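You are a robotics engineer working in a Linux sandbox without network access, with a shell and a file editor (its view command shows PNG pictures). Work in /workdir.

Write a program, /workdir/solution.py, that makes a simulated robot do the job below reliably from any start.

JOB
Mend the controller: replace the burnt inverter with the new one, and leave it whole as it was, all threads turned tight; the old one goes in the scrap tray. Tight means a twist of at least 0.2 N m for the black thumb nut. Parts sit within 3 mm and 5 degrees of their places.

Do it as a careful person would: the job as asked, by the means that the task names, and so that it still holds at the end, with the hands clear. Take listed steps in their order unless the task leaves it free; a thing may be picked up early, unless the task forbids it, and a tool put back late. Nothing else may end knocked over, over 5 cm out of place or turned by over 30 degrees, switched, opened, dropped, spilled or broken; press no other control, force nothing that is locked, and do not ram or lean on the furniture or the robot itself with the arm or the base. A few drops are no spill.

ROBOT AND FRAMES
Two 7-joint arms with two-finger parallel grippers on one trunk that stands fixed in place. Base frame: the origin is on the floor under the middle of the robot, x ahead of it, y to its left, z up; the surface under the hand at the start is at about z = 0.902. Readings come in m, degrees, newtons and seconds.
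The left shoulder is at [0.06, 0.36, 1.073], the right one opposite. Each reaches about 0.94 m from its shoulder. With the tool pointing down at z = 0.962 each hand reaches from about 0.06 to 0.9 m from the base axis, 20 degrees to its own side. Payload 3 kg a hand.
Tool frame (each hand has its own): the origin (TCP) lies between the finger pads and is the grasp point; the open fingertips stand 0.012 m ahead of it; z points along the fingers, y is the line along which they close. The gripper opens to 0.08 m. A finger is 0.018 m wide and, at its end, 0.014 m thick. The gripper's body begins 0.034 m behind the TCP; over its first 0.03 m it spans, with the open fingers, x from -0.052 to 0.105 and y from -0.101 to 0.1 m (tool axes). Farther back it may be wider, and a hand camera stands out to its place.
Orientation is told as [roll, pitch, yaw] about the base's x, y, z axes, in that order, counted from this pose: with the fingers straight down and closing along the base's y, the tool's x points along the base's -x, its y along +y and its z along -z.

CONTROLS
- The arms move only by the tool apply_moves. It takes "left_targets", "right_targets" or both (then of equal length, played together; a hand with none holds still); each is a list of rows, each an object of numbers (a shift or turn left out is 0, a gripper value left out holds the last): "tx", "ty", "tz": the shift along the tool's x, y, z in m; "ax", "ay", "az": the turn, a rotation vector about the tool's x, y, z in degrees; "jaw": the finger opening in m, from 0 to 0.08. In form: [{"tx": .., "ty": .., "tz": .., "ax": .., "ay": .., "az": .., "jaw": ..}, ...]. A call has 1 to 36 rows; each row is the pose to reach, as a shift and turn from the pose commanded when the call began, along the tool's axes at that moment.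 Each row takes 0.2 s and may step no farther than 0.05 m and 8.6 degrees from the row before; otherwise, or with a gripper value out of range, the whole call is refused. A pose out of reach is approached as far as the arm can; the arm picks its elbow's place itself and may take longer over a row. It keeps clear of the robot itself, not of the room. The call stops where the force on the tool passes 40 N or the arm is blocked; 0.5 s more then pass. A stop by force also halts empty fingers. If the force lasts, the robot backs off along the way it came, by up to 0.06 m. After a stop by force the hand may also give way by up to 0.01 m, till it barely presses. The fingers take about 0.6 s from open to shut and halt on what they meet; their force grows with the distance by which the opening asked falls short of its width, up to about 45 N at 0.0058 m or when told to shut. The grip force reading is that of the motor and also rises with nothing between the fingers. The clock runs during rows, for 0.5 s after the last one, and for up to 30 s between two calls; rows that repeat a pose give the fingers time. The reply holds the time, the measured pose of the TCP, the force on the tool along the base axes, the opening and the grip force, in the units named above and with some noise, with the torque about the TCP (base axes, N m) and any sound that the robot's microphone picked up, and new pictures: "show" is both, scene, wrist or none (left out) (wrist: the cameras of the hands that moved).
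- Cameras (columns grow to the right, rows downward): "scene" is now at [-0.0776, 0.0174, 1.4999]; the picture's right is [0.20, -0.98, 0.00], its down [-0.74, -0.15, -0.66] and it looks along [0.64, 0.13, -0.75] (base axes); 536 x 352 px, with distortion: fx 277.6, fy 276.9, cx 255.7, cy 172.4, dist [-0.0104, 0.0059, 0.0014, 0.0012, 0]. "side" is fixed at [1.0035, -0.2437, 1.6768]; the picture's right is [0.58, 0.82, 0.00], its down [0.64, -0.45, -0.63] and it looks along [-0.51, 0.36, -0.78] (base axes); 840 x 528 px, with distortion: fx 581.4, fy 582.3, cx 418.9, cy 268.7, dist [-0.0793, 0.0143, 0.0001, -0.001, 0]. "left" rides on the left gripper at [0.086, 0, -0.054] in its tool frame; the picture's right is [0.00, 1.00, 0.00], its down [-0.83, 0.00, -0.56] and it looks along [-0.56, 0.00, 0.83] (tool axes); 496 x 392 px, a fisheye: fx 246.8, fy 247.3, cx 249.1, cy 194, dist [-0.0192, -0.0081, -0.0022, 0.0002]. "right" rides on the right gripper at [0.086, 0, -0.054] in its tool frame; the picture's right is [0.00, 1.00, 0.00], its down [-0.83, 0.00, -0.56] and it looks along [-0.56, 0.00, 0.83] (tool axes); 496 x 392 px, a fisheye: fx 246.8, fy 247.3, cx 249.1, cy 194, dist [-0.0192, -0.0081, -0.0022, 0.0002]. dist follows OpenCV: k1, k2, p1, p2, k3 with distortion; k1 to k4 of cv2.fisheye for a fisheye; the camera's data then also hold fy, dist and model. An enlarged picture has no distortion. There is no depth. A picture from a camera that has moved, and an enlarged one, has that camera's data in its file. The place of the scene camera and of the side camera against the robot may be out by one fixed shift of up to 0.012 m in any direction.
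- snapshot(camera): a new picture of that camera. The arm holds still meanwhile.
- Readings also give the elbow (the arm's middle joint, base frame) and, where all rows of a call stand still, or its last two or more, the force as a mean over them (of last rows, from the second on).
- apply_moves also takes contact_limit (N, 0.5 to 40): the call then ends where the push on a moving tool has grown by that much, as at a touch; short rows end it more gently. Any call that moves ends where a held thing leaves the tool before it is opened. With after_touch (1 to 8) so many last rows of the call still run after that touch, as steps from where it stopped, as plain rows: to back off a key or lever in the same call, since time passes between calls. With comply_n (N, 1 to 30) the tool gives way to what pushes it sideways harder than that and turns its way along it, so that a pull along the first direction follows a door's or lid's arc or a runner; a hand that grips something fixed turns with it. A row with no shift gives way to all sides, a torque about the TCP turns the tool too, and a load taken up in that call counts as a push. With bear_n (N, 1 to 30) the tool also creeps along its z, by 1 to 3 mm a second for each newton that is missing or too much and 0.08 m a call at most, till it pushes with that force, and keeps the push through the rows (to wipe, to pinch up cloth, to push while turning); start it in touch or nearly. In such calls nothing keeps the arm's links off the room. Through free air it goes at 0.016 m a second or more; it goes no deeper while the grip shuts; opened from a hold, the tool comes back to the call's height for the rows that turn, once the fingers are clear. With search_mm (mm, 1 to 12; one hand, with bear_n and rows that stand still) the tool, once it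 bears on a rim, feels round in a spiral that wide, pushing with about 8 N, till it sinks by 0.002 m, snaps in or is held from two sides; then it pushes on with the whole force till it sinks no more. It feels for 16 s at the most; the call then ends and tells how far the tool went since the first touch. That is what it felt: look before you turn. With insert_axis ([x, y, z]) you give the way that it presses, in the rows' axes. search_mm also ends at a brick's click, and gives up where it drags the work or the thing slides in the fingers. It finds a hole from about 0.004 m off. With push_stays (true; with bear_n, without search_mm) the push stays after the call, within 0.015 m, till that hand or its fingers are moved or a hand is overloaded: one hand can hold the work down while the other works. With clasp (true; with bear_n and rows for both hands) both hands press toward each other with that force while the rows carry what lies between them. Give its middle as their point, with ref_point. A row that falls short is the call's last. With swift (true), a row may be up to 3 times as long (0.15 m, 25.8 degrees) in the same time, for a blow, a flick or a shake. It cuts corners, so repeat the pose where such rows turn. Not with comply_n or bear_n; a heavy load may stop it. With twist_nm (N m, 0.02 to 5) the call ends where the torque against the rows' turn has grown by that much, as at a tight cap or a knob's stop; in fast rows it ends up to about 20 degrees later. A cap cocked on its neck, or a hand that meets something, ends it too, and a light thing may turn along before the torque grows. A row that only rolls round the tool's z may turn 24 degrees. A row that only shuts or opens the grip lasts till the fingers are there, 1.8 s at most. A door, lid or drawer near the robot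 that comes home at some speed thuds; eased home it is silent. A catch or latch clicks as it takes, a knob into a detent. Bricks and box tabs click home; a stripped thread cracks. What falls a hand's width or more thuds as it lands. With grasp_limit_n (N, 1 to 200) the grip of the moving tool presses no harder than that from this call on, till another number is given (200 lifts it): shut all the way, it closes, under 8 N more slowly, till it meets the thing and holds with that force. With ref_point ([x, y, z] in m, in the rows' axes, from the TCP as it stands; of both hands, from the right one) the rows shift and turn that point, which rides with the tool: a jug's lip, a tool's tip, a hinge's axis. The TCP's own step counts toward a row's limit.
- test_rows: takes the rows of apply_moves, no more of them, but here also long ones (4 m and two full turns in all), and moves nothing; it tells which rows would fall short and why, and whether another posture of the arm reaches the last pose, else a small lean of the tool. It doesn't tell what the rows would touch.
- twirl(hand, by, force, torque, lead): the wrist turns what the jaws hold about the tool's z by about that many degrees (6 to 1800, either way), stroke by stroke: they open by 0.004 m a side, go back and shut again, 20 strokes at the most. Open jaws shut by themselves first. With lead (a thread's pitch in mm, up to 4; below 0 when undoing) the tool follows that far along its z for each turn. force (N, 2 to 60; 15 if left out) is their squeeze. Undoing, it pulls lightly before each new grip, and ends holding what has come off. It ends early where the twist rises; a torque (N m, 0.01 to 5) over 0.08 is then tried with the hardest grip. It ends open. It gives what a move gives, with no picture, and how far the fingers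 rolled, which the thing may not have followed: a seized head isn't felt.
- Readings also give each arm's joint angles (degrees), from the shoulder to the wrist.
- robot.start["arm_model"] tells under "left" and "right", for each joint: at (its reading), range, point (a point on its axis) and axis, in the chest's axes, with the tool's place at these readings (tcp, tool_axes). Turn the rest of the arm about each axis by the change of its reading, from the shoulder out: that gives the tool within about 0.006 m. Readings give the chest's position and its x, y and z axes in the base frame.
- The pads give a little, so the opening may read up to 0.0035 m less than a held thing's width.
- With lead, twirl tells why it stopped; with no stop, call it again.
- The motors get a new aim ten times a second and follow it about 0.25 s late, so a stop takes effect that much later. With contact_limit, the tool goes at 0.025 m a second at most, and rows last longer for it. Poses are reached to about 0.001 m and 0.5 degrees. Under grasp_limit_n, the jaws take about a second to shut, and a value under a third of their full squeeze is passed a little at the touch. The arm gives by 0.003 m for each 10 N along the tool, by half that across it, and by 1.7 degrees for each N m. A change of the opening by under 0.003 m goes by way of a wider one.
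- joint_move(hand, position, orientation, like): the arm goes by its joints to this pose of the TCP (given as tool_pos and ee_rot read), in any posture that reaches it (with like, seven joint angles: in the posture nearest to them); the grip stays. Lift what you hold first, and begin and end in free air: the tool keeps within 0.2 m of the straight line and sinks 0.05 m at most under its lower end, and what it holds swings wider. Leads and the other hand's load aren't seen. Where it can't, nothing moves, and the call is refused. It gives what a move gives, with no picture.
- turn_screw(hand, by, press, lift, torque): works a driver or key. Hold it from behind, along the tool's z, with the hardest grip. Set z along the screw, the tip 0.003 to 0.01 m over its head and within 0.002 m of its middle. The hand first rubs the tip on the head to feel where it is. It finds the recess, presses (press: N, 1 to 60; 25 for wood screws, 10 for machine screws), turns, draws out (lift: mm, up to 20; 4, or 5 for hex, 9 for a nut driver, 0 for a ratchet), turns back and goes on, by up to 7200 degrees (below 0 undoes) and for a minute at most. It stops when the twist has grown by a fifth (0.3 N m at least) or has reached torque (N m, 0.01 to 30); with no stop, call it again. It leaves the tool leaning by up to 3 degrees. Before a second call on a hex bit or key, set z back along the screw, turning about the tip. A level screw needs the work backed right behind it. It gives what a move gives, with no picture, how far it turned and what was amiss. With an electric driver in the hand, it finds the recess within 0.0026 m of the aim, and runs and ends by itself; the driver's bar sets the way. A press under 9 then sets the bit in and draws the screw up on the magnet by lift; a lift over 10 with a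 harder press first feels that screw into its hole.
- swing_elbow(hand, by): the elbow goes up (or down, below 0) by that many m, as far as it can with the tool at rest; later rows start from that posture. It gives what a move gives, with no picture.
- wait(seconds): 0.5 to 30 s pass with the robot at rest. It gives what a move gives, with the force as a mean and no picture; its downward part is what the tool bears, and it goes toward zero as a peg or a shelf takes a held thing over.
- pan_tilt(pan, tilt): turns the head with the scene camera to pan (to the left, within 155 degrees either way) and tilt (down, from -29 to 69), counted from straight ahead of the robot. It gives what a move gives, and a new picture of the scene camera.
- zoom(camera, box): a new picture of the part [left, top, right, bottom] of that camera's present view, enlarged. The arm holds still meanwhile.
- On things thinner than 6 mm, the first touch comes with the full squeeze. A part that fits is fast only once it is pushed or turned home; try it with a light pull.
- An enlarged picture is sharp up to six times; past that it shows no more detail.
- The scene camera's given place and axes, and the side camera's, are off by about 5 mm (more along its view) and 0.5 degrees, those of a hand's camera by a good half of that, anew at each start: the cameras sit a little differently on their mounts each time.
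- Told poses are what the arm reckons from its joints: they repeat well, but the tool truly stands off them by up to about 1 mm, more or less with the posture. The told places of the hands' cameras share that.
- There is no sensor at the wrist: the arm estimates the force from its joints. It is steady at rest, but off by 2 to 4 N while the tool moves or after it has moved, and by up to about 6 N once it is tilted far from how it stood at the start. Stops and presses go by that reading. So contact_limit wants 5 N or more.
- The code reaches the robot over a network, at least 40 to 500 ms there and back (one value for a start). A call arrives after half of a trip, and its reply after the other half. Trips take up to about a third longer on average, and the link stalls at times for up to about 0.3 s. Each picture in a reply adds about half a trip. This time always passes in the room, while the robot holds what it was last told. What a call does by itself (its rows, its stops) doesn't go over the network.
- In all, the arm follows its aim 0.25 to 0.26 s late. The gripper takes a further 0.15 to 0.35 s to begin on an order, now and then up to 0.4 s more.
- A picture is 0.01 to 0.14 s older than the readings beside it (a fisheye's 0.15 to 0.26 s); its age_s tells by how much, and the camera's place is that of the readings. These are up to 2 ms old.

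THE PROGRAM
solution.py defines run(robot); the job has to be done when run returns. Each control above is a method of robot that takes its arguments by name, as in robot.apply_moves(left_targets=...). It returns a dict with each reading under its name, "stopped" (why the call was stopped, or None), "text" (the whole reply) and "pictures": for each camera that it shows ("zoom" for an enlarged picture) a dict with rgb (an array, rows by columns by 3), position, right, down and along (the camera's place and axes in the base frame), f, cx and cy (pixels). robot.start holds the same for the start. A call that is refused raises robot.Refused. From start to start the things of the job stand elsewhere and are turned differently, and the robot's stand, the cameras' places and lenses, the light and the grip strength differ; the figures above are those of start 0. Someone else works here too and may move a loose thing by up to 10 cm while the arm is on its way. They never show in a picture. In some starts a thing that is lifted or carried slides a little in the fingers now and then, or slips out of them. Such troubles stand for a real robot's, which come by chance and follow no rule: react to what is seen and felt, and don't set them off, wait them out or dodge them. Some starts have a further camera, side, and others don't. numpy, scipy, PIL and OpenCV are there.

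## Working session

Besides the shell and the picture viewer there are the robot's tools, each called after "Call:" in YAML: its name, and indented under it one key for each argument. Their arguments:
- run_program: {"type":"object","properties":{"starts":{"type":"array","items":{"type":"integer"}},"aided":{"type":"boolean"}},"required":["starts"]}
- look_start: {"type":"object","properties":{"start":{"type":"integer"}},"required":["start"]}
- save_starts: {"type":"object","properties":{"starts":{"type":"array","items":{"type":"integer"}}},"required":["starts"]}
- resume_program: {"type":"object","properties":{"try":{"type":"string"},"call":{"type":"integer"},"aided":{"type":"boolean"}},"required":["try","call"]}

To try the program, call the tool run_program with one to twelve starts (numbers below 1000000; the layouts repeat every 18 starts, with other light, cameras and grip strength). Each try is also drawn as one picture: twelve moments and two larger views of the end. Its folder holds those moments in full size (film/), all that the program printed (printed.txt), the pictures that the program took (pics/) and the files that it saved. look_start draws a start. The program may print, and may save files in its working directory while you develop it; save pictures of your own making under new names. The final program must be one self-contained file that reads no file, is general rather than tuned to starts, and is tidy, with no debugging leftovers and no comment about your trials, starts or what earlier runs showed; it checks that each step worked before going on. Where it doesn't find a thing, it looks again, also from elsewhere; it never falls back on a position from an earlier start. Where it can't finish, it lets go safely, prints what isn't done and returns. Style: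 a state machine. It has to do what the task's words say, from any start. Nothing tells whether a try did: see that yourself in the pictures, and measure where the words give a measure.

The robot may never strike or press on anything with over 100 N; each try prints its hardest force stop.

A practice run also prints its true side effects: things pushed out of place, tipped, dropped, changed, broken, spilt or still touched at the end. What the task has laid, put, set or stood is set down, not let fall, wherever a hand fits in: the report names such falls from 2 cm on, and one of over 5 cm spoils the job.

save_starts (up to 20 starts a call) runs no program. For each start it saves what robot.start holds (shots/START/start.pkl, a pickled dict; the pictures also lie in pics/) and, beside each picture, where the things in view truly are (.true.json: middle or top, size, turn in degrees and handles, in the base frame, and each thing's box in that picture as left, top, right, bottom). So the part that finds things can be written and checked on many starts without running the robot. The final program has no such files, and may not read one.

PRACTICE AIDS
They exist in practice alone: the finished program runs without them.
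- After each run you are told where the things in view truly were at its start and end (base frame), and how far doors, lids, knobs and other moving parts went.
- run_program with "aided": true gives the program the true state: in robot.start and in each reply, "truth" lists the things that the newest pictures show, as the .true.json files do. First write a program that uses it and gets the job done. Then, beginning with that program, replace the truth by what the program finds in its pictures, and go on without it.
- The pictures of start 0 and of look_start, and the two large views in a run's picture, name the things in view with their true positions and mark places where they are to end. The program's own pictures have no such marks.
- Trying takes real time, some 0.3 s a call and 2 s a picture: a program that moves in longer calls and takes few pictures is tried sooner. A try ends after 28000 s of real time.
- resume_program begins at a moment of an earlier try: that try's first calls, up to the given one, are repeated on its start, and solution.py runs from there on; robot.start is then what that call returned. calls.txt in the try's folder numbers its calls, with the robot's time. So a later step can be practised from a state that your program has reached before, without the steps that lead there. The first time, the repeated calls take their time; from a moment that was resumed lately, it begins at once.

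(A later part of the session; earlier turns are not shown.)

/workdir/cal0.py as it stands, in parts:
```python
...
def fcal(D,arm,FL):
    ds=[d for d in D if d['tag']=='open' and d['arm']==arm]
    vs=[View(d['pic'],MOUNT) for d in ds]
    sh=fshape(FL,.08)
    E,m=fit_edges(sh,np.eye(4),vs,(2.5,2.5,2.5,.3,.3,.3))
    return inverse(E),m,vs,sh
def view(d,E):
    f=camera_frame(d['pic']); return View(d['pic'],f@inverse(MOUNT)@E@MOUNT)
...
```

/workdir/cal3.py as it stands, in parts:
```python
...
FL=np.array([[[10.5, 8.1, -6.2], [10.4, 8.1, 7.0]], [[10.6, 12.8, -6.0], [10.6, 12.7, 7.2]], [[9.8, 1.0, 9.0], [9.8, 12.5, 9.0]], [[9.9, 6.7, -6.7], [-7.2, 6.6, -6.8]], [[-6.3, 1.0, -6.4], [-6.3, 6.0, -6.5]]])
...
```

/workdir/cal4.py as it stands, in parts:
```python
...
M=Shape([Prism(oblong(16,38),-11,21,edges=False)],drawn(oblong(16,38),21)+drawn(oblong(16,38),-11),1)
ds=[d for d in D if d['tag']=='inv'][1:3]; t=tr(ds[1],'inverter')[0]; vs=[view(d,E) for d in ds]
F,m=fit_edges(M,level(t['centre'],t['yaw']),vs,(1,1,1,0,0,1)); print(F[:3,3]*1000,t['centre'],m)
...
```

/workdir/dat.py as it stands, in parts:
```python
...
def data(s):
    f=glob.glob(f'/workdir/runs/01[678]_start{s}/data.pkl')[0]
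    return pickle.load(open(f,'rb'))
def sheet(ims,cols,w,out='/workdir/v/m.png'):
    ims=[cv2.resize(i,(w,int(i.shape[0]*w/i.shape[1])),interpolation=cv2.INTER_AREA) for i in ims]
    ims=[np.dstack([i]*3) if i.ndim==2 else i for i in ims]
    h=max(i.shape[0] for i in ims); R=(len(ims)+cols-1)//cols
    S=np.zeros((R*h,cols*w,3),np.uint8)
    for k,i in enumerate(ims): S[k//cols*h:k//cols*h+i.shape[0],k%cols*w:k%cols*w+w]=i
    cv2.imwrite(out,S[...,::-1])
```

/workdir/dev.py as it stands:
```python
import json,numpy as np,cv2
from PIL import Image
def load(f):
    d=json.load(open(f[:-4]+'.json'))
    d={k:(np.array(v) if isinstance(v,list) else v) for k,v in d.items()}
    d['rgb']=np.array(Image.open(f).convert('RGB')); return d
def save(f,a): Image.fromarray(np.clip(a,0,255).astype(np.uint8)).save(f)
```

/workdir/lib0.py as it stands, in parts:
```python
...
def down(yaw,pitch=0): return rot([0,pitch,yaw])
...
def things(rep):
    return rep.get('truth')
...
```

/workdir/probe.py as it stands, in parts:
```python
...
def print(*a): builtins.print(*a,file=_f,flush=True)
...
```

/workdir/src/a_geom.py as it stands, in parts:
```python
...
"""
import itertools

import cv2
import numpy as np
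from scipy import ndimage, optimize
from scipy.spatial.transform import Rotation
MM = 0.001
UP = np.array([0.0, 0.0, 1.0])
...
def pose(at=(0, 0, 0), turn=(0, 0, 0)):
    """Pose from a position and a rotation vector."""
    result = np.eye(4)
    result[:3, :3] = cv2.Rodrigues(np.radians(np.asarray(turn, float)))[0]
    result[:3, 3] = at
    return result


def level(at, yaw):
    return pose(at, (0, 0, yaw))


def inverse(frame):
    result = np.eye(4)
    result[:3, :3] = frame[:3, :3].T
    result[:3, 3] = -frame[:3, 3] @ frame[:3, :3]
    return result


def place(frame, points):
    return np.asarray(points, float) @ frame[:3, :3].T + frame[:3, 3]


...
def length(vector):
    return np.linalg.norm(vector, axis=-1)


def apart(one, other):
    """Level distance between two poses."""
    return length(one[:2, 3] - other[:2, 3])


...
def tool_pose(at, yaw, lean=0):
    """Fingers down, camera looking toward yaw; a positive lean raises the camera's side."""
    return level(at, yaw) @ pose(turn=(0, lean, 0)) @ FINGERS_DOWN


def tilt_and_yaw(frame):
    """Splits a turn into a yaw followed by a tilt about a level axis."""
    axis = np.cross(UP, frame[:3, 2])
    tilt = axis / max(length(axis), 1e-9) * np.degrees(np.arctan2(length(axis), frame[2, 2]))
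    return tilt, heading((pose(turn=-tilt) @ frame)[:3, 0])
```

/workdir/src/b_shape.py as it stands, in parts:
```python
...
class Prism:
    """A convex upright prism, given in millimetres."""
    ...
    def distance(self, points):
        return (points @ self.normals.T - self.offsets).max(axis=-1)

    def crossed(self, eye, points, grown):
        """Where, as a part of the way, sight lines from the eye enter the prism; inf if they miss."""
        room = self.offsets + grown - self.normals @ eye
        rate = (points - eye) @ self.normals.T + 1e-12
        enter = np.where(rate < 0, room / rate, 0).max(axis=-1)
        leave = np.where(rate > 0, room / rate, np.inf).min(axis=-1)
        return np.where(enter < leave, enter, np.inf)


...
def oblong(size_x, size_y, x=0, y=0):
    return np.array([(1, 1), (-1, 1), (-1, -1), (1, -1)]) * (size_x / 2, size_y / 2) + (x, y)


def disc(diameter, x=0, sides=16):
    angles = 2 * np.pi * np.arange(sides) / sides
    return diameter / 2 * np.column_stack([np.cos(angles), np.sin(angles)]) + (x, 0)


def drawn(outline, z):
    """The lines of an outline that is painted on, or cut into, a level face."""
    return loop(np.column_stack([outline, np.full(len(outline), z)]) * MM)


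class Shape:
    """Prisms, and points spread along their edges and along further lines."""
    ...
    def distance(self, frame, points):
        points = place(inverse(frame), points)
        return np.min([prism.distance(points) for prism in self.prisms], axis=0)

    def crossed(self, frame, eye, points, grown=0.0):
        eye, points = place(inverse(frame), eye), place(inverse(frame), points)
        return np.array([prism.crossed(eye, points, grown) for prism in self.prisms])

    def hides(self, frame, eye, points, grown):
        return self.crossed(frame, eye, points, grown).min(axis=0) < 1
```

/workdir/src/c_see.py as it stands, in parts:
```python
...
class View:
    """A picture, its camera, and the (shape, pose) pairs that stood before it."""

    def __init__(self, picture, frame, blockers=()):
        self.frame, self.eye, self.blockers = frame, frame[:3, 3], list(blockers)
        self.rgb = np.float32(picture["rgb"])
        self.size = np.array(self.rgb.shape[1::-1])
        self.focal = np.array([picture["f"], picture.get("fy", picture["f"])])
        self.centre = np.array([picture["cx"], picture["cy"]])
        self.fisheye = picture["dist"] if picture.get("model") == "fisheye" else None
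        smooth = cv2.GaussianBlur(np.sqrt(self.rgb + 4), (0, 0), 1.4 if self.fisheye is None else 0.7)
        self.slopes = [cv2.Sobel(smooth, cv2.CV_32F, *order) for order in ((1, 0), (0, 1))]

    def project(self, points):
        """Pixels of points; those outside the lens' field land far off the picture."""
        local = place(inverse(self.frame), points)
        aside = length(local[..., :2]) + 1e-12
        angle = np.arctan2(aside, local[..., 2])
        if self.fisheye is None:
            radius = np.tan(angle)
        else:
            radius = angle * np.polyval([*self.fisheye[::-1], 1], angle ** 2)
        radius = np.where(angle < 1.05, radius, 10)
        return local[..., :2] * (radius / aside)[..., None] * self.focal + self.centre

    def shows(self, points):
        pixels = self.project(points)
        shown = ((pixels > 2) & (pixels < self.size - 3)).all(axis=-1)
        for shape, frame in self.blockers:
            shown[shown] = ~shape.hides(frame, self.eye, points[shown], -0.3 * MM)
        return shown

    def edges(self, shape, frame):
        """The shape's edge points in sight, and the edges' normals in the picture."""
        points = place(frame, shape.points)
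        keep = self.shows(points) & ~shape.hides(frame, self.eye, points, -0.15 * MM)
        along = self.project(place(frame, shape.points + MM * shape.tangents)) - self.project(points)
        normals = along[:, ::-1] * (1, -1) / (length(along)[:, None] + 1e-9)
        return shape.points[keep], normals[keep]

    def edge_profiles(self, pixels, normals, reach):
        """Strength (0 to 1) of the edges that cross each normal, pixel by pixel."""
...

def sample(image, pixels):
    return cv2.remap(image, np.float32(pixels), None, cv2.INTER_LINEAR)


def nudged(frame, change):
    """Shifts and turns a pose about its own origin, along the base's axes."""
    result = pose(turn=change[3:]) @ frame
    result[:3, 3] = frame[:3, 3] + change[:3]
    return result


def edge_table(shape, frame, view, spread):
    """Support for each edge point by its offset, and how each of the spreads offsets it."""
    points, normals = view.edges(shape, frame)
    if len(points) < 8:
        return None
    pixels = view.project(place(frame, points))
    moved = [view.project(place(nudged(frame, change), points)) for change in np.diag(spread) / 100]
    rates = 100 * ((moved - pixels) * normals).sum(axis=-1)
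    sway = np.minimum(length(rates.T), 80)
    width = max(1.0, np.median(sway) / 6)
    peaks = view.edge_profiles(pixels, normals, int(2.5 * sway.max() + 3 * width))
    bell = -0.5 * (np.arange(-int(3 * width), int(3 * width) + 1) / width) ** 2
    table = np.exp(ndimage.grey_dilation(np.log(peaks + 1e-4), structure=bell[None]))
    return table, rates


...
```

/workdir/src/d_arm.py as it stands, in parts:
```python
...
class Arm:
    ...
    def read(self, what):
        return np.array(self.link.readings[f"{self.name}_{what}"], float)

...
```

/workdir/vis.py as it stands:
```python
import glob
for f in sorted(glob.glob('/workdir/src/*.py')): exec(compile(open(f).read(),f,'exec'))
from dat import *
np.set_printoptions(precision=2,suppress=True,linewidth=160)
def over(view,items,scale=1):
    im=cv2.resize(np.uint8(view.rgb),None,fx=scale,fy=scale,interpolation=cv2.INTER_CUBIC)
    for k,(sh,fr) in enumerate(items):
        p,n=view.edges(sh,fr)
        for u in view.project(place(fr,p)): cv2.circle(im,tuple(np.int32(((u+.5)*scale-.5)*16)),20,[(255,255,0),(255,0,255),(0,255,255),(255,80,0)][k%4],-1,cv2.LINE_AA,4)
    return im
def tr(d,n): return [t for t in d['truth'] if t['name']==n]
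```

View /workdir/v/m.png

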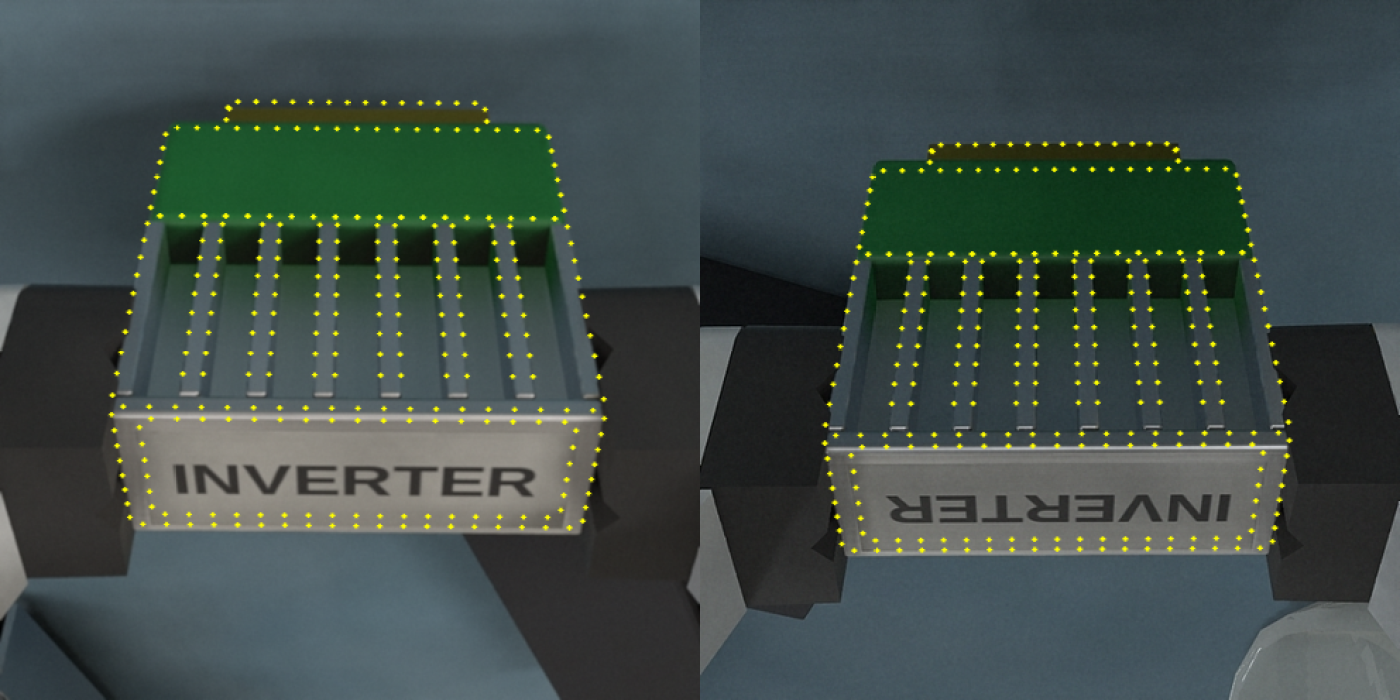

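```bash
cd /workdir && python - <<'E'
s=open('src/c_see.py').read()
i=s.index('def edge_table')
s=s[:i]+'''class EdgeProbe:
    """A shape's edge points in one view, and how well the picture supports them when offset."""

    def __init__(self, shape, frame, view, spread):
        points, self.normals = view.edges(shape, frame)
        self.view, self.pixels, self.count = view, view.project(place(frame, points)), len(points)
        moved = [view.project(place(nudged(frame, change), points)) for change in np.diag(spread) / 100]
        self.rates = 100 * ((moved - self.pixels) * self.normals).sum(axis=-1)
        self.table = None

    def tabulate(self, basis):
        sway = np.minimum(length((basis @ self.rates).T), 80)
        width = max(1.0, np.median(sway) / 6)
        peaks = self.view.edge_profiles(self.pixels, self.normals, int(2.5 * sway.max() + 3 * width))
        bell = -0.5 * (np.arange(-int(3 * width), int(3 * width) + 1) / width) ** 2
        self.table = np.exp(ndimage.grey_dilation(np.log(peaks + 1e-4), structure=bell[None]))

    def support(self, changes):
        span = self.table.shape[1]
        spot = np.clip(np.float32(changes @ self.rates) + span // 2, 0, span - 1.01)
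        index, part = spot.astype(int) + np.arange(self.count) * span, spot % 1
        return (self.table.take(index) * (1 - part) + self.table.take(index + 1) * part).sum(axis=-1)


def fit_edges(shape, guess, views, spread, stages=(1, 0.25, 0.08, 0.025)):
    """The pose near a guess where the shape's edges match the pictures, and the share that do.

    The spread tells how far off the guess may be: three shifts in mm, three turns in degrees.
    Each stage is a random search, narrower than the last in what the pictures can tell apart.
    """
    spread = np.multiply(spread, [MM, MM, MM, 1, 1, 1])
    dice = np.random.default_rng(0)
    found, match = np.zeros(6), 0.0
    for stage in stages:
        probes = [EdgeProbe(shape, nudged(guess, found * spread), view, spread) for view in views]
        probes = [probe for probe in probes if probe.count > 15]
        if not probes:
            return guess, 0.0
        count = sum(probe.count for probe in probes)
        rates = np.hstack([probe.rates / np.mean(length(probe.rates.T)) for probe in probes])
        effects, ways = np.linalg.eigh(rates @ rates.T / count)
        basis = (ways * stage / np.sqrt(np.maximum(effects, stage ** 2))).T * (spread > 0)
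        for probe in probes:
            probe.tabulate(basis)
        best = np.zeros((1, 6))
        for scatter in (1, 0.5, 0.3, 0.15, 0.08):
            parents = best[dice.integers(len(best), size=500)]
            tries = np.vstack([best, parents + scatter * dice.normal(size=parents.shape) @ basis])
            shares = sum(probe.support(tries) for probe in probes) / count
            order = np.argsort(0.004 * length(found + tries) ** 2 - shares)
            best, match = tries[order[:25]], shares[order[0]]
        found = found + best[0]
    return nudged(guess, found * spread), match


'''
open('src/c_see.py','w').write(s)
E
cat > cal5.py <<'E'
from cal3 import *
def mod(p):
    bx,by,zb,zg,tx,ty,zt,pitch,fw,lx,ly,z0,fx=p
    fins=[np.array([(x,y*pitch+e,3),(x,y*pitch+e,18)])*MM for x in(-fx,fx) for y in np.arange(-2.5,3) for e in(-fw,fw)]
    return fins+Prism(oblong(lx,ly),z0,zb).lines+Prism(oblong(bx,by),zb,zg).lines+Prism(oblong(tx,ty),zg,zt).lines[4:]
p0=np.array([16,38,-12,1.5,16,38,21,5.2,.8,6,28,-21,8.])
L0=np.array(mod(p0)); J=np.array([np.array(mod(p0+e*.01))-L0 for e in np.eye(13)])*100
cnt=[max(1,round(length(b-a)/.002)) for a,b in L0]; li=np.repeat(np.arange(len(cnt)),cnt); fr=np.concatenate([(np.arange(c)+.5)/c for c in cnt])[:,None]
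def pts(p): L=L0+np.tensordot(p-p0,J,1); return L[li,0]*(1-fr)+L[li,1]*fr
M=Shape([Prism(oblong(5.4,27),-20.5,-12,edges=False),Prism(oblong(15.4,37.4),-11.5,20.5,edges=False)],mod(p0))
def corr(v,sh,fr,reach):
    P=place(fr,sh.points); keep=v.shows(P)&~sh.hides(fr,v.eye,P,-.15*MM)
    p,n=v.edges(sh,fr); u=v.project(place(fr,p)); pk=v.edge_profiles(u,n,reach)
    o=np.arange(-reach,reach+1); pk=pk*np.exp(-.5*(o/reach*1.2)**2); k=pk.argmax(1); w=pk.max(1); g=w>.3
    return np.nonzero(keep)[0][g],(u+o[k][:,None]*n)[g],n[g]
items=[]
for s in (2,3,4,5,9,10,11,12):
    D=data(s)
    for d in [d for d in D if d['tag']=='held'][1:3]+[d for d in D if d['tag']=='inv'][:1]:
        E,_,_,_=fcal(D,d['arm'],FL); t=tr(d,'inverter')[0]; v=view(d,E); v.rgb=None
        items.append([s,d['tag'],v,level(t['centre'],t['yaw']),d['tool']])
p=p0
for it in range(2):
    M.points=pts(p); C=[]
    for s,tag,v,T,tool in items:
        F,m=fit_edges(M,T,[v],(1,1,.7,.5,.5,1)); C.append((F,corr(v,M,F,5-2*it)))
    def res(x):
        P=pts(x[:13]); r=[(x[:13]-p0)/.4]
        for (s,tag,v,T,tool),(F,(k,u,n)),e in zip(items,C,x[13:].reshape(-1,6)):
            F2=nudged(F,e*[MM,MM,MM,1,1,1]); r+=[(F2[:3,3]-T[:3,3])/.0005,tilt_and_yaw(F2)[0]/.3,((v.project(place(F2,P[k]))-u)*n).sum(1)/3]
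        return np.concatenate(r)
    R=optimize.least_squares(res,np.r_[p,np.zeros(6*len(items))],loss='soft_l1',max_nfev=8); p=R.x[:13]; print(p)
M.points=pts(p)
for s,tag,v,T,tool in items:
    if tag!='held': continue
    F,m=fit_edges(M,T,[v],(2,2,2,3,3,3)); print(s,tag,(F[:3,3]-T[:3,3])@tool[:3,:3]*1000,tilt_and_yaw(F)[0]@tool[:3,:3],round(m,2))
E
python cal5.py
```

```text
[ 16.01  37.51 -12.06   1.48  15.86  37.61  20.91   5.17   0.77   6.38  28.17 -20.04   8.05]
[ 15.78  37.51 -12.18   1.47  16.    37.58  20.93   5.16   0.77   6.3   28.13 -19.9    8.16]
2 held [0.41 1.57 0.3 ] [-0.22 -0.16  0.08] 0.61
2 held [ 0.65  2.17 -0.4 ] [ 0.11 -0.33 -0.04] 0.69
3 held [ 0.56 -0.26 -0.12] [ 0.32 -0.68  0.  ] 0.67
3 held [ 0.83 -0.11  0.07] [ 0.26 -0.91 -0.  ] 0.66
4 held [-0.02 -0.98  0.28] [-0.08 -0.32  0.  ] 0.61
4 held [-0.55 -0.68  0.12] [ 0.77 -0.67  0.  ] 0.65
5 held [-0.23 -0.36  0.03] [ 0.21 -0.16 -0.  ] 0.7
5 held [ 0.06 -0.3  -0.05] [ 0.29 -0.26  0.  ] 0.7
9 held [-0.11 -0.3   0.4 ] [ 0.46  0.44 -0.  ] 0.63
9 held [0.25 0.28 0.51] [ 1.27 -0.01 -0.  ] 0.68
10 held [-1.18 -1.21  0.82] [ 0.94 -0.13  0.08] 0.68
10 held [-1.5  -0.17 -0.16] [ 0.55 -0.76  0.05] 0.63
11 held [-0.42  0.66 -0.1 ] [-0.06 -0.07 -0.  ] 0.61
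11 held [0.23 0.73 0.05] [ 0.08 -0.67  0.  ] 0.61
12 held [-0.62 -1.46 -0.21] [ 0.2   0.18 -0.12] 0.64
12 held [-0.91 -1.28 -0.67] [ 0.84  0.78 -0.48] 0.62
```

```bash
cd /workdir
cat > col.py <<'E'
from cal3 import *
def med(v,P):
    P=np.array(P); P=P[v.shows(P)]
    return np.median(sample(v.rgb,v.project(P)[None])[0],0)
def f(c,m): 
    l=np.log((c+4)/(m+4)); return '%5.2f %5.2f %5.2f'%(l[1],l[0]-l[1],l[2]-l[1])
g=np.array(list(itertools.product(np.linspace(-1,1,5),np.linspace(-1,1,5),[0])))
print('      mat | pad | cover | tray | holder | green')
for s in range(0,13):
    D=data(s)
    for arm in('left','right'):
        if (s+(arm=='left'))%2: continue
        E,_,_,_=fcal(D,arm,FL); d=[d for d in D if d['tag']=='wide' and d['arm']==arm][0]; v=view(d,E)
        m=med(v,g*(.12,.25,0)+(.72,0,.902)); T=lambda n:(lambda t:level(t['centre'],t['yaw']))(tr(d,n)[0])
        o=[m.astype(int),f(med(v,place(d['tool'],g[:,[2,0,1]]*(0,.003,.005)+(.0105,.044,0))),m),f(med(v,place(T('blue controller cover'),g*(.04,.025,0)+(0,0,.027))),m),f(med(v,place(T('scrap tray'),g*(.04,.03,0))),m),f(med(v,place(T('spares holder'),g*(.025,.025,0)+(0,0,.007))),m)]
        for d in [d for d in D if d['tag']=='inv' and d['arm']==arm][:1]:
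            v=view(d,E); F=T('inverter'); o.append(f(med(v,place(F,g[:,[2,0,1]]*(0,.015,.003)+(.008*np.sign(place(inverse(F),v.eye)[0]),0,-.005))),m))
        print(s,arm[0],*o,sep=' | ')
E
python col.py
```

```text
      mat | pad | cover | tray | holder | green
0 | r | [ 86 111 124] | -0.61  0.16 -0.11 | -0.46 -0.20  0.35 | -0.82  1.23 -0.16 | -0.66  0.16 -0.05
1 | l | [100 117 135] | -0.43  0.11 -0.15 | -0.28 -0.33  0.27 | -0.76  1.06 -0.19 | -0.62  0.08 -0.11 | -0.50 -0.94 -0.77
2 | r | [69 85 93] | -0.52  0.17 -0.10 | -0.26 -0.23  0.33 | -0.67  1.16 -0.17 | -0.54  0.15 -0.06
3 | l | [68 78 87] | -0.32  0.13 -0.13 | -0.27 -0.28  0.36 | -0.77  1.15 -0.19 | -0.58  0.11 -0.08 | -0.43 -0.93 -0.65
4 | r | [ 74  93 104] | -0.56  0.19 -0.10 | -0.35 -0.24  0.30 | -0.65  1.16 -0.16 | -0.63  0.16 -0.06
5 | l | [65 76 83] | -0.49  0.13 -0.08 | -0.22 -0.27  0.30 | -0.61  1.04 -0.13 | -0.67  0.11 -0.03 | -0.27 -0.95 -0.69
6 | r | [ 87 103 111] | -0.44  0.15 -0.13 | -0.26 -0.25  0.31 | -0.60  1.13 -0.18 | -0.50  0.13 -0.07
7 | l | [74 89 95] | -0.43  0.17 -0.10 | -0.45  0.11 -0.02 | -1.07  1.28 -0.19 | -0.78  0.14 -0.06 | -0.34 -0.90 -0.71
8 | r | [ 73  93 109] | -0.55  0.17 -0.10 | -0.35 -0.29  0.34 | -0.75  1.20 -0.17 | -0.65  0.15 -0.04
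9 | l | [ 92 109 107] | -0.57  0.15 -0.04 | -0.23 -0.31  0.34 | -0.65  1.16 -0.10 | -0.70  0.14  0.00 | -0.27 -0.78 -0.56
10 | r | [65 75 82] | -0.51  0.15 -0.10 | -0.31 -0.32  0.34 | -0.70  1.20 -0.20 | -0.53  0.13 -0.07
11 | l | [ 89 104 110] | -0.45  0.15 -0.10 | -0.29 -0.23  0.31 | -0.69  1.15 -0.15 | -0.61  0.12 -0.05 | -0.20 -0.86 -0.66
12 | r | [68 79 85] | -0.53  0.18 -0.14 | -0.35 -0.25  0.32 | -0.73  1.21 -0.17 | -0.75  0.15 -0.01
```

```bash
cd /workdir && python - <<'E'
import pickle,numpy as np
S=pickle.load(open('shots/0/start.pkl','rb'))
for k,v in S['arm_model']['left'].items(): print(k,np.round(v,3).tolist())
print([k for k in S if not k.startswith(('left','right'))])
E
grep -n "def stroke" -A14 runs/015_start0/solution.py | head -40; grep -h -o "stopped in row[^;(]*([a-z ]*): [^;(]*" -r runs/*/log.txt runs/*/printed.txt | sed -E 's/[0-9.]+/N/g' | sort | uniq -c
```

```text
at [3.96, -6.36, 4.3, 105.89, 0.46, 80.45, 8.22]
range [[-164.0, 164.0], [-99.0, 99.0], [-164.0, 164.0], [6.0, 174.0], [-164.0, 164.0], [-33.0, 179.0], [-209.0, 119.0]]
point [[0.06, 0.36, 0.0], [0.06, 0.36, 0.0], [0.025, 0.362, 0.314], [0.106, 0.351, 0.323], [0.494, 0.294, 0.341], [0.494, 0.294, 0.341], [0.582, 0.282, 0.234]]
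axis [[0.0, 0.0, -1.0], [0.069, 0.998, 0.0], [0.11, -0.008, -0.994], [0.143, 0.99, 0.008], [-0.976, 0.14, 0.166], [0.142, 0.99, 0.0], [-0.0, -0.0, 1.0]]
      7 stopped in row N (left hand): the force on the tool changed by as much as was asked
      2 stopped in row N (left hand): the force on the tool passed its limit at N N 
      1 stopped in row N (left hand): the held thing left the tool
      8 stopped in row N (left hand): the torque grew by the amount asked
      8 stopped in row N (right hand): the force on the tool changed by as much as was asked
      5 stopped in row N (right hand): the force on the tool changed by as much as was asked Traceback (most recent call last):
  File "<stdin>", line 3, in <module>
    return _wrapfunc(a, 'round', decimals=decimals, out=out)
    return _wrapit(obj, method, *args, **kwds)
    result = getattr(arr, method)(*args, **kwds)
numpy._core._exceptions._UFuncOutputCastingError: Cannot cast ufunc 'multiply' output from dtype('float64') to dtype('bool') with casting rule 'same_kind'
```

```bash
cd /workdir && cat > src/b2_parts.py <<'E'
# ---------------------------------------------------------------- the parts and the hand

Grip = collections.namedtuple("Grip", "frame width cost")
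UPRIGHT, UPSIDE_DOWN = [(0, 0, 0)], [(180, 0, 0)]
ON_X_FACE, ON_Y_FACE = [(0, 90, 0), (0, -90, 0)], [(90, 0, 0), (-90, 0, 0)]


def grips(width, height, backs, leans, yaws=(0, 180), cost=0.0):
    """Tool poses on a part that aim at a point of its axis from some way back (mm)."""
    return [Grip(tool_pose(UP * height * MM, yaw, lean) @ pose(-UP * back * MM), width * MM,
                 cost + abs(lean) / 60 + abs(back - backs[0]) / 5)
            for back, lean, yaw in itertools.product(backs, leans, yaws)]


class Kind(Shape):
    """A kind of thing: its shape, its telling colour, the ways it can lie and be gripped."""

    def __init__(self, colour, prisms, lines=(), spacing=2, rests=UPRIGHT, holds=(), likeness=0.25):
        super().__init__(prisms, lines, spacing)
        self.colour, self.grips, self.likeness = colour, holds, likeness
        self.rests = [pose(turn=turn) for turn in rests]
        self.radius = length(self.corners).max()

    def hang(self, frame):
        """How far the lowest corner lies under the origin."""
        return -(self.corners @ frame[2, :3]).min()

    def resting(self, rest, on, yaw):
        return level(on + UP * self.hang(rest), yaw) @ rest


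def module_kind(body, top):
    fins = [np.array([(x, 5.16 * fin + face, 3), (x, 5.16 * fin + face, 18)]) * MM
            for x in (-8, 8) for fin in np.arange(-2.5, 3) for face in (-0.77, 0.77)]
    return Kind(body, [Prism(oblong(6.3, 28.1), -19.9, -12.2, "brown"),
                       Prism(oblong(4, 26), -21, -19.9, edges=False),
                       Prism(oblong(15.8, 37.5), -12.2, 1.5, body),
                       Prism(oblong(16, 37.6), 1.5, 20.9, top)], fins,
                rests=UPRIGHT + ON_X_FACE + ON_Y_FACE + UPSIDE_DOWN,
                holds=grips(38, 11, (8, 12), range(-130, 131, 10))
                + grips(38, -5, (8,), (135, 180, -135), cost=1)
                + grips(16, 6, (14, 18), range(-135, 136, 15), yaws=(90, -90), cost=3))


STUD_X, STUD_TOP, SOCKET_X = 60, 96, 20
MODULE, BURNT = module_kind("green", None), module_kind("brown", "brown")
NUT = Kind("grey", [Prism(disc(26, sides=12), -7, 7, "grey", smooth=True)],
           drawn(disc(8.7), 7) + drawn(disc(8.7), -7), spacing=1.2, rests=UPRIGHT + ON_X_FACE[:1],
           holds=grips(25, 0, (8, 12), (0, 15, -15, 30, -30, 45, -45, 60, -60), yaws=range(0, 360, 30)))
COVER = Kind("blue", [Prism(oblong(154, 58), -27, 27, "blue")],
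             [line for x in range(-28, 29, 7) for line in drawn(oblong(2.4, 36, x), 27.2)]
             + drawn(disc(11, STUD_X), 27) + drawn(disc(11, -STUD_X), 27), spacing=4,
             holds=grips(58, 21, (0,), (0, 7, -7, 14, -14)))
STUD = Kind("grey", [Prism(disc(6), -2, 0, edges=False)], drawn(disc(6, sides=32), 0))
BASE = Kind("green", [Prism(oblong(170, 84), 0, 24, edges=False), Prism(oblong(100, 48), 24, 25.6, "green")]
            + [prism for end in (1, -1) for prism in (
                Prism(oblong(16, 40, end * SOCKET_X), 25.6, 35),
                Prism(disc(10, end * 41), 25.6, 41, edges=False),
                Prism(disc(8, end * STUD_X), 24, STUD_TOP, edges=False))],
            drawn(oblong(170, 84), 24)
            + [line for end in (1, -1) for line in drawn(disc(6, end * STUD_X), STUD_TOP)
               + drawn(oblong(8.6, 30.6, end * SOCKET_X), 35)], spacing=3)
TRAY = Kind("red", [Prism(oblong(120, 100), -17, -13, "red", edges=False)]
            + [Prism(wall, -13, 18, "red", edges=False) for end in (1, -1)
               for wall in (oblong(5, 110, x=end * 62.5), oblong(130, 5, y=end * 52.5))],
            drawn(oblong(130, 110), 18), spacing=4, likeness=0.15)
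HOLDER = Kind("grey", [Prism(oblong(60, 70), -7, 7, "grey")], spacing=3)


@functools.lru_cache(maxsize=None)
def hand_shape(opening):
    """The gripper with its camera, in tool axes, for an opening in whole millimetres."""
    blocks = [(oblong(38, 204), -50, -34), (oblong(56, 210), -108, -50), (oblong(28, 36, -41), -84, -46),
              (oblong(36, 36, 96), -86, -50), (oblong(70, 30, 60), -105, -75),
              (disc(92), -260, -108), (oblong(50, 56, 0, 68), -150, -108)]
    for side in (1, -1):
        blocks += [(oblong(20, thick, 0, side * (opening / 2 + out)), low, high)
                   for thick, out, low, high in ((13, 6.5, -7, 11), (13, 13, -15, -7), (18, 20, -34, -15))]
    return Shape([Prism(*block, edges=False) for block in blocks])


E
mv src/b_shape.py src/b1_shape.py; mv src/c_see.py src/c1_see.py
python - <<'E'
s=open('src/a_geom.py').read()
s=s.replace("import itertools\n","import collections\nimport functools\nimport itertools\n").replace("ndimage, optimize","ndimage")
open('src/a_geom.py','w').write(s)
s=open('src/b1_shape.py').read()
s=s.replace("""        return np.where(enter < leave, enter, np.inf)""","""        return np.where((0 < enter) & (enter < leave), enter, np.inf)""")
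s=s.replace('''    def crossed(self, frame, eye, points, grown=0.0):
        eye, points = place(inverse(frame), eye), place(inverse(frame), points)
        return np.array([prism.crossed(eye, points, grown) for prism in self.prisms])

    def hides(self, frame, eye, points, grown):
        return self.crossed(frame, eye, points, grown).min(axis=0) < 1
''','''    def hides(self, frame, eye, points, grown):
        eye, points = place(inverse(frame), eye), place(inverse(frame), points)
        return np.any([prism.hides(eye, points, grown) for prism in self.prisms], axis=0)
''').replace('''    def crossed(self, eye, points, grown):
        """Where, as a part of the way, sight lines from the eye enter the prism; inf if they miss."""
''','''    def hides(self, eye, points, grown):
''').replace("return np.where((0 < enter) & (enter < leave), enter, np.inf)","return (0 < enter) & (enter < np.minimum(leave, 1))")
open('src/b1_shape.py','w').write(s)
s=open('src/c1_see.py').read()
s=s.replace('''    """A picture, its camera, and the (shape, pose) pairs that stood before it."""

    def __init__(self, picture, frame, blockers=()):
        self.frame, self.eye, self.blockers = frame, frame[:3, 3], list(blockers)
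''','''    """A picture, its camera, the mat's colour in it, and the (shape, pose) pairs in the way."""

    def __init__(self, picture, frame, blockers=(), mat=None):
        self.frame, self.eye, self.blockers, self.mat = frame, frame[:3, 3], blockers, mat
''')
s=s.replace('''    def project(self, points):''','''    @functools.cached_property
    def colours(self):
        """A mask for each colour. Colours are judged against the mat's, which takes out the cast."""
        smooth = cv2.GaussianBlur(self.rgb, (0, 0), 2 if self.fisheye is None else 0.8)
        red, green, blue = np.log((smooth + 4) / (self.mat + 4)).transpose(2, 0, 1)
        red, blue = red - green, blue - green
        masks = {"mat": (np.hypot(red, blue) < 0.16) & (red - blue < 0.12) & (abs(green + 0.2) < 0.65),
                 "grey": (np.hypot(red - 0.15, blue + 0.08) < 0.14) & (red - blue > 0.1),
                 "blue": (blue > 0.16) & (red < 0.1),
                 "red": (red > 0.55) & (blue > -0.35),
                 "green": (red < -0.15) & (blue < -0.2),
                 "brown": (red > 0.3) & (blue < -0.12)}
        return {name: np.float32(mask) for name, mask in masks.items()}

    def coloured(self, colour, points):
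        return sample(self.colours[colour], self.project(points))

    def project(self, points):''')
s=s.replace('''    def shows(self, points):''','''    def shows(self, points, margin=-0.3 * MM):''').replace("points[shown], -0.3 * MM)","points[shown], margin)")
s=s.replace('''def sample(image, pixels):
    return cv2.remap(image, np.float32(pixels), None, cv2.INTER_LINEAR)''','''def sample(image, pixels):
    if pixels.ndim == 2:
        return sample(image, pixels[None])[0]
    return cv2.remap(image, np.float32(pixels), None, cv2.INTER_LINEAR)''')
s+='''def likeness(kind, frame, match, views):
    """The share of matching edges, less if the faces lack their colours."""
    shares = [0.5]
    for view, prism in itertools.product(views, kind.prisms):
        points = place(frame, prism.skin)
        points = points[view.shows(points) & ~kind.hides(frame, view.eye, points, -0.15 * MM)]
        if prism.colour and len(points):
            inward = 0.15 * (place(frame, prism.corners.mean(axis=0)) - points)
            shares.extend(view.coloured(prism.colour, points + inward))
    return match * min(1.0, 0.2 + 1.6 * np.mean(shares))


def best_fit(kind, guesses, views, spread):
    """The best pose that any of the guesses leads to, and its likeness."""
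    def ranked(starts, **effort):
        fits = [fit_edges(kind, start, views, spread, **effort) for start in starts]
        fits = [(frame, likeness(kind, frame, match, views)) for frame, match in fits]
        return sorted(fits, key=lambda fit: -fit[1])

    if len(guesses) > 4:
        guesses = [frame for frame, _ in ranked(guesses, stages=(1, 0.25))[:4]]
    return ranked(guesses)[0]


def label_patch(view, module):
    """The lettering on a module's top, seen square on."""
    x, y = np.mgrid[-5:5:51j, -16.5:16.5:166j]
    points = place(module, np.dstack([x, y, np.full_like(x, 21)]) * MM)
    return sample(view.rgb, view.project(points)).mean(axis=-1)


def reads_same_way(patch, other):
    same, opposite = (cv2.matchTemplate(patch, np.ascontiguousarray(turned[8:-8, 6:-6]), cv2.TM_CCOEFF_NORMED).max()
                      for turned in (other, other[::-1, ::-1]))
    return same >= opposite


'''
open('src/c1_see.py','w').write(s)
E
cat > src/c2_bench.py <<'E'
# ---------------------------------------------------------------- the bench

class Thing:
    def __init__(self, name, kind):
        self.name, self.kind, self.pose = name, kind, None

    @property
    def at(self):
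        return self.pose[:3, 3]


class Bench:
    """What is known of the bench: where the things are, where it is bare, and other clutter."""

    HEIGHT = 0.902
    CELL = 5 * MM

    def __init__(self, things):
        self.things = things
        x, y = np.mgrid[0.35:1.1:self.CELL, -0.6:0.6:self.CELL]
        self.grid = np.dstack([x, y, np.full_like(x, self.HEIGHT)])
        self.bare = self.top = np.zeros(x.shape, bool)
        self.clutter = np.zeros((0, 3))

    def solids(self, but=()):
        return [(thing.kind, thing.pose) for thing in self.things
                if thing.pose is not None and thing not in but]

    def look_up(self, layer, points):
        cells = np.rint((points - self.grid[0, 0])[..., :2] / self.CELL).astype(int)
        return layer[tuple(np.moveaxis(np.clip(cells, 0, np.subtract(layer.shape, 1)), -1, 0))]

    def mat_colour(self, view):
        """The commonest colour of the surface under a camera."""
        under = self.grid[length((self.grid - view.eye - view.frame[:3, 2] * 0.4)[..., :2]) < 0.2]
        colours = sample(view.rgb, view.project(under[view.shows(under, 5 * MM)]))
        tint = np.log(colours[:, 2] + 4) - np.log(colours[:, 0] + 4)
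        low, high = np.percentile(tint, (45, 75))
        return np.median(colours[(tint >= low) & (tint <= high)], axis=0)

    def chart(self, views):
        """Maps the bare mat. Clutter is what stands before no mat and is no known thing."""
        shown = [view.shows(self.grid, 4 * MM) for view in views]
        mats = [seen & (sample(cv2.erode(view.colours["mat"], np.ones((3, 3))), view.project(self.grid)) > 0.5)
                for view, seen in zip(views, shown)]
        patches, _ = ndimage.label(ndimage.binary_opening(np.any(mats, axis=0), iterations=2))
        top = np.zeros(patches.shape, np.uint8)
        if patches.any():
            largest = np.argwhere(patches == np.bincount(patches[patches > 0]).argmax())
            cv2.fillConvexPoly(top, cv2.convexHull(np.int32(largest[:, ::-1])), 1)
        self.top = top > 0
        self.bare = self.top & (ndimage.uniform_filter(np.float32(np.any(mats, axis=0)), 3) > 0.7)
        odd = []
        for view, seen, mat in zip(views, shown, mats):
            cells = seen & ~mat & ndimage.binary_erosion(self.top, iterations=3)
            for kind, frame in self.solids():
                cells[cells] = ~kind.hides(frame, view.eye, self.grid[cells], 10 * MM)
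            odd.append(ndimage.binary_opening(cells, np.ones((2, 2))))
        clutter = []
        for rise in np.arange(5, 90, 10) * MM:
            points = self.grid[self.top] + UP * rise
            behind = [view.eye + (points - view.eye) / (1 - rise / (view.eye[2] - self.HEIGHT)) for view in views]
            empty = np.any([self.look_up(*pair) for pair in zip(mats, behind)], axis=0)
            votes = np.sum([self.look_up(*pair) for pair in zip(odd, behind)], axis=0)
            clutter.append(points[~empty & (votes > len(views) / 2)])
        self.clutter = np.vstack(clutter)

    def relief(self, but=()):
        """The grid's points, raised onto the known things."""
        points = self.grid.copy()
        for kind, frame in self.solids(but):
            skin = place(frame, kind.skin)
            cells = self.look_up(np.arange(self.top.size).reshape(self.top.shape), skin)
            np.maximum.at(points.reshape(-1, 3)[:, 2], cells, skin[:, 2])
        return points

    def sightings(self, thing, views, count):
        """The likeliest points for a thing to lie on, judged by patches of its colour and size."""
        ground = self.relief(but=[thing])
        points = ground + UP * min(thing.kind.radius / 2, 25 * MM)
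        size = 0.45 * thing.kind.radius / self.CELL
        votes, sights = 0, 0
        for view in views:
            seen = view.shows(points, 4 * MM) & self.top
            for kind, frame in self.solids(but=[thing]):
                seen[seen] = ~kind.hides(frame, view.eye, points[seen], 0)
            votes, sights = votes + seen * view.coloured(thing.kind.colour, points), sights + seen
        share = votes / np.maximum(sights, 2)
        merit = ndimage.gaussian_filter(share, size) - ndimage.gaussian_filter(share, 2.5 * size)
        peaks = (merit == ndimage.maximum_filter(merit, int(2 * size) + 3)) & (merit > 0.03) & self.top
        return ground[peaks][np.argsort(-merit[peaks])[:count]]

    def leaves_room(self, tool, opening, but=(), beside=()):
        """Whether a hand at this pose clears the bench, what is on it, and further solids."""
        hand = hand_shape(round(opening / MM))
        lowest = place(tool, hand.corners)[:, 2].min()
        if lowest < self.HEIGHT + 2 * MM:
            return False
        clouds = [(place(frame, shape.skin), 3 * MM) for shape, frame in self.solids(but)]
        clouds += [(place(frame, shape.skin), 12 * MM) for shape, frame in beside] + [(self.clutter, 3 * MM)]
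        for points, gap in clouds:
            points = points[(points[:, 2] > lowest - gap) & (length(points - tool[:3, 3]) < 0.28)]
            if len(points) and hand.distance(tool, points).min() < gap:
                return False
        return True

    def free_places(self, thing, rests, near, shun=None):
        """Yields, spot by spot and the best first, the poses in which a thing could be set down."""
        free = self.bare & (self.relief(but=[thing])[..., 2] <= self.HEIGHT)
        room, inland = (ndimage.distance_transform_edt(np.pad(layer, 1))[1:-1, 1:-1] * self.CELL
                        for layer in (free, self.top))
        cost = (length((self.grid - near)[..., :2]) + 8 * np.maximum(0, 0.06 - room)
                + 4 * np.maximum(0, 0.09 - inland))
        if shun is not None:
            cost += 5 * np.maximum(0, 0.09 + thing.kind.radius - length((self.grid - shun)[..., :2]))
        usable = (room > 30 * MM)[::4, ::4]
        for spot in self.grid[::4, ::4][usable][np.argsort(cost[::4, ::4][usable])]:
            poses = [thing.kind.resting(rest, spot, yaw) for rest in rests for yaw in range(0, 360, 30)]
            yield [frame for frame in poses
                   if self.look_up(room, place(frame, thing.kind.skin)).min() >= 20 * MM]


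E
sed -i 's/^from dat import \*/from dat import *\nfrom scipy import optimize/' vis.py
cat > t_find.py <<'E'
from cal3 import *
import sys,time
ims=[]
for s in map(int,sys.argv[1:]):
    D=data(s); th=[Thing('blue controller cover',COVER),Thing('scrap tray',TRAY),Thing('spares holder',HOLDER),Thing('inverter',MODULE),Thing('motor controller base',BASE),Thing('n',NUT),Thing('n',NUT)]; B=Bench(th); vs=[]
    ds=[d for d in D if d['tag']=='wide'][:4]; T={t['name']:t for d in ds for t in d['truth']}
    for d in ds:
        E,_,_,_=fcal(D,d['arm'],FL); v=view(d,E); v.blockers=[(hand_shape(80),d['tool'])]; v.mat=B.mat_colour(v); vs.append(v)
    t0=time.time(); B.chart(vs); o=[]
    for t in th[:4]:
        c=B.sightings(t,vs,4); e=length((c-T[t.name]['centre'])[:,:2])*1000; o.append(e.astype(int))
        t.pose=level(T[t.name]['centre'],T[t.name]['yaw'])
        if t is th[0]: th[4].pose=t.pose@pose((0,0,-.051)); th[5].pose=t.pose@pose((.06,0,.034)); th[6].pose=t.pose@pose((-.06,0,.034))
    B.chart(vs); print(s,*o,round(time.time()-t0,1),[v.mat.astype(int).tolist() for v in vs[:2]])
    H=np.zeros(B.top.shape); np.maximum.at(H.ravel(),B.look_up(np.arange(H.size).reshape(H.shape),B.clutter),B.clutter[:,2]-.902)
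    ims.append(np.uint8(np.dstack([np.where(H>0,60+H*2200,0),B.bare*120,B.top*80+(B.relief()[...,2]-.902)*1700]))[::-1,::-1])
sheet([cv2.resize(i,None,fx=2,fy=2,interpolation=0) for i in ims],4,480)
E
python t_find.py 0 1 2 3 4 5 6 7 8 9 10 11
```

```text
0 [  5 371] [  2 228] [  4 194 610 146] [6] 2.1 [[84, 103, 109], [88, 107, 112]]
1 [  5 329] [  0 256] [626   4 759 199] [ 5 80] 2.1 [[107, 138, 153], [81, 105, 115]]
2 [  7 349] [  0 256] [626   4 192 147] [10] 2.2 [[86, 101, 107], [82, 96, 101]]
3 [  5 341] [  0 256] [617   7 194 147] [8] 2.1 [[78, 97, 105], [68, 84, 90]]
4 [  8 298] [  0 256] [  9 612 199 693] [10] 2.0 [[82, 99, 106], [81, 97, 103]]
5 [  5 339] [  4 275] [624  11 194 757] [10] 2.0 [[68, 85, 94], [64, 80, 88]]
6 [  4 314] [  0 256] [626   5 768 192] [13] 1.9 [[94, 120, 130], [83, 105, 112]]
7 [  6 277] [  5 192] [199   7 152 585] [10] 1.9 [[78, 98, 105], [74, 92, 99]]
8 [  5 318] [  1 250] [  4 192 152 606] [3] 2.0 [[87, 105, 113], [74, 88, 94]]
9 [ 11 328] [  0 255] [  7 190 580 584] [9] 2.1 [[95, 119, 123], [99, 122, 126]]
10 [  6 746 390] [  0 260] [633   9 192 757] [5] 2.0 [[85, 101, 107], [79, 94, 99]]
11 [ 11 336] [  0 256] [624   7 772 194] [5] 2.0 [[99, 121, 130], [93, 113, 119]]
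```

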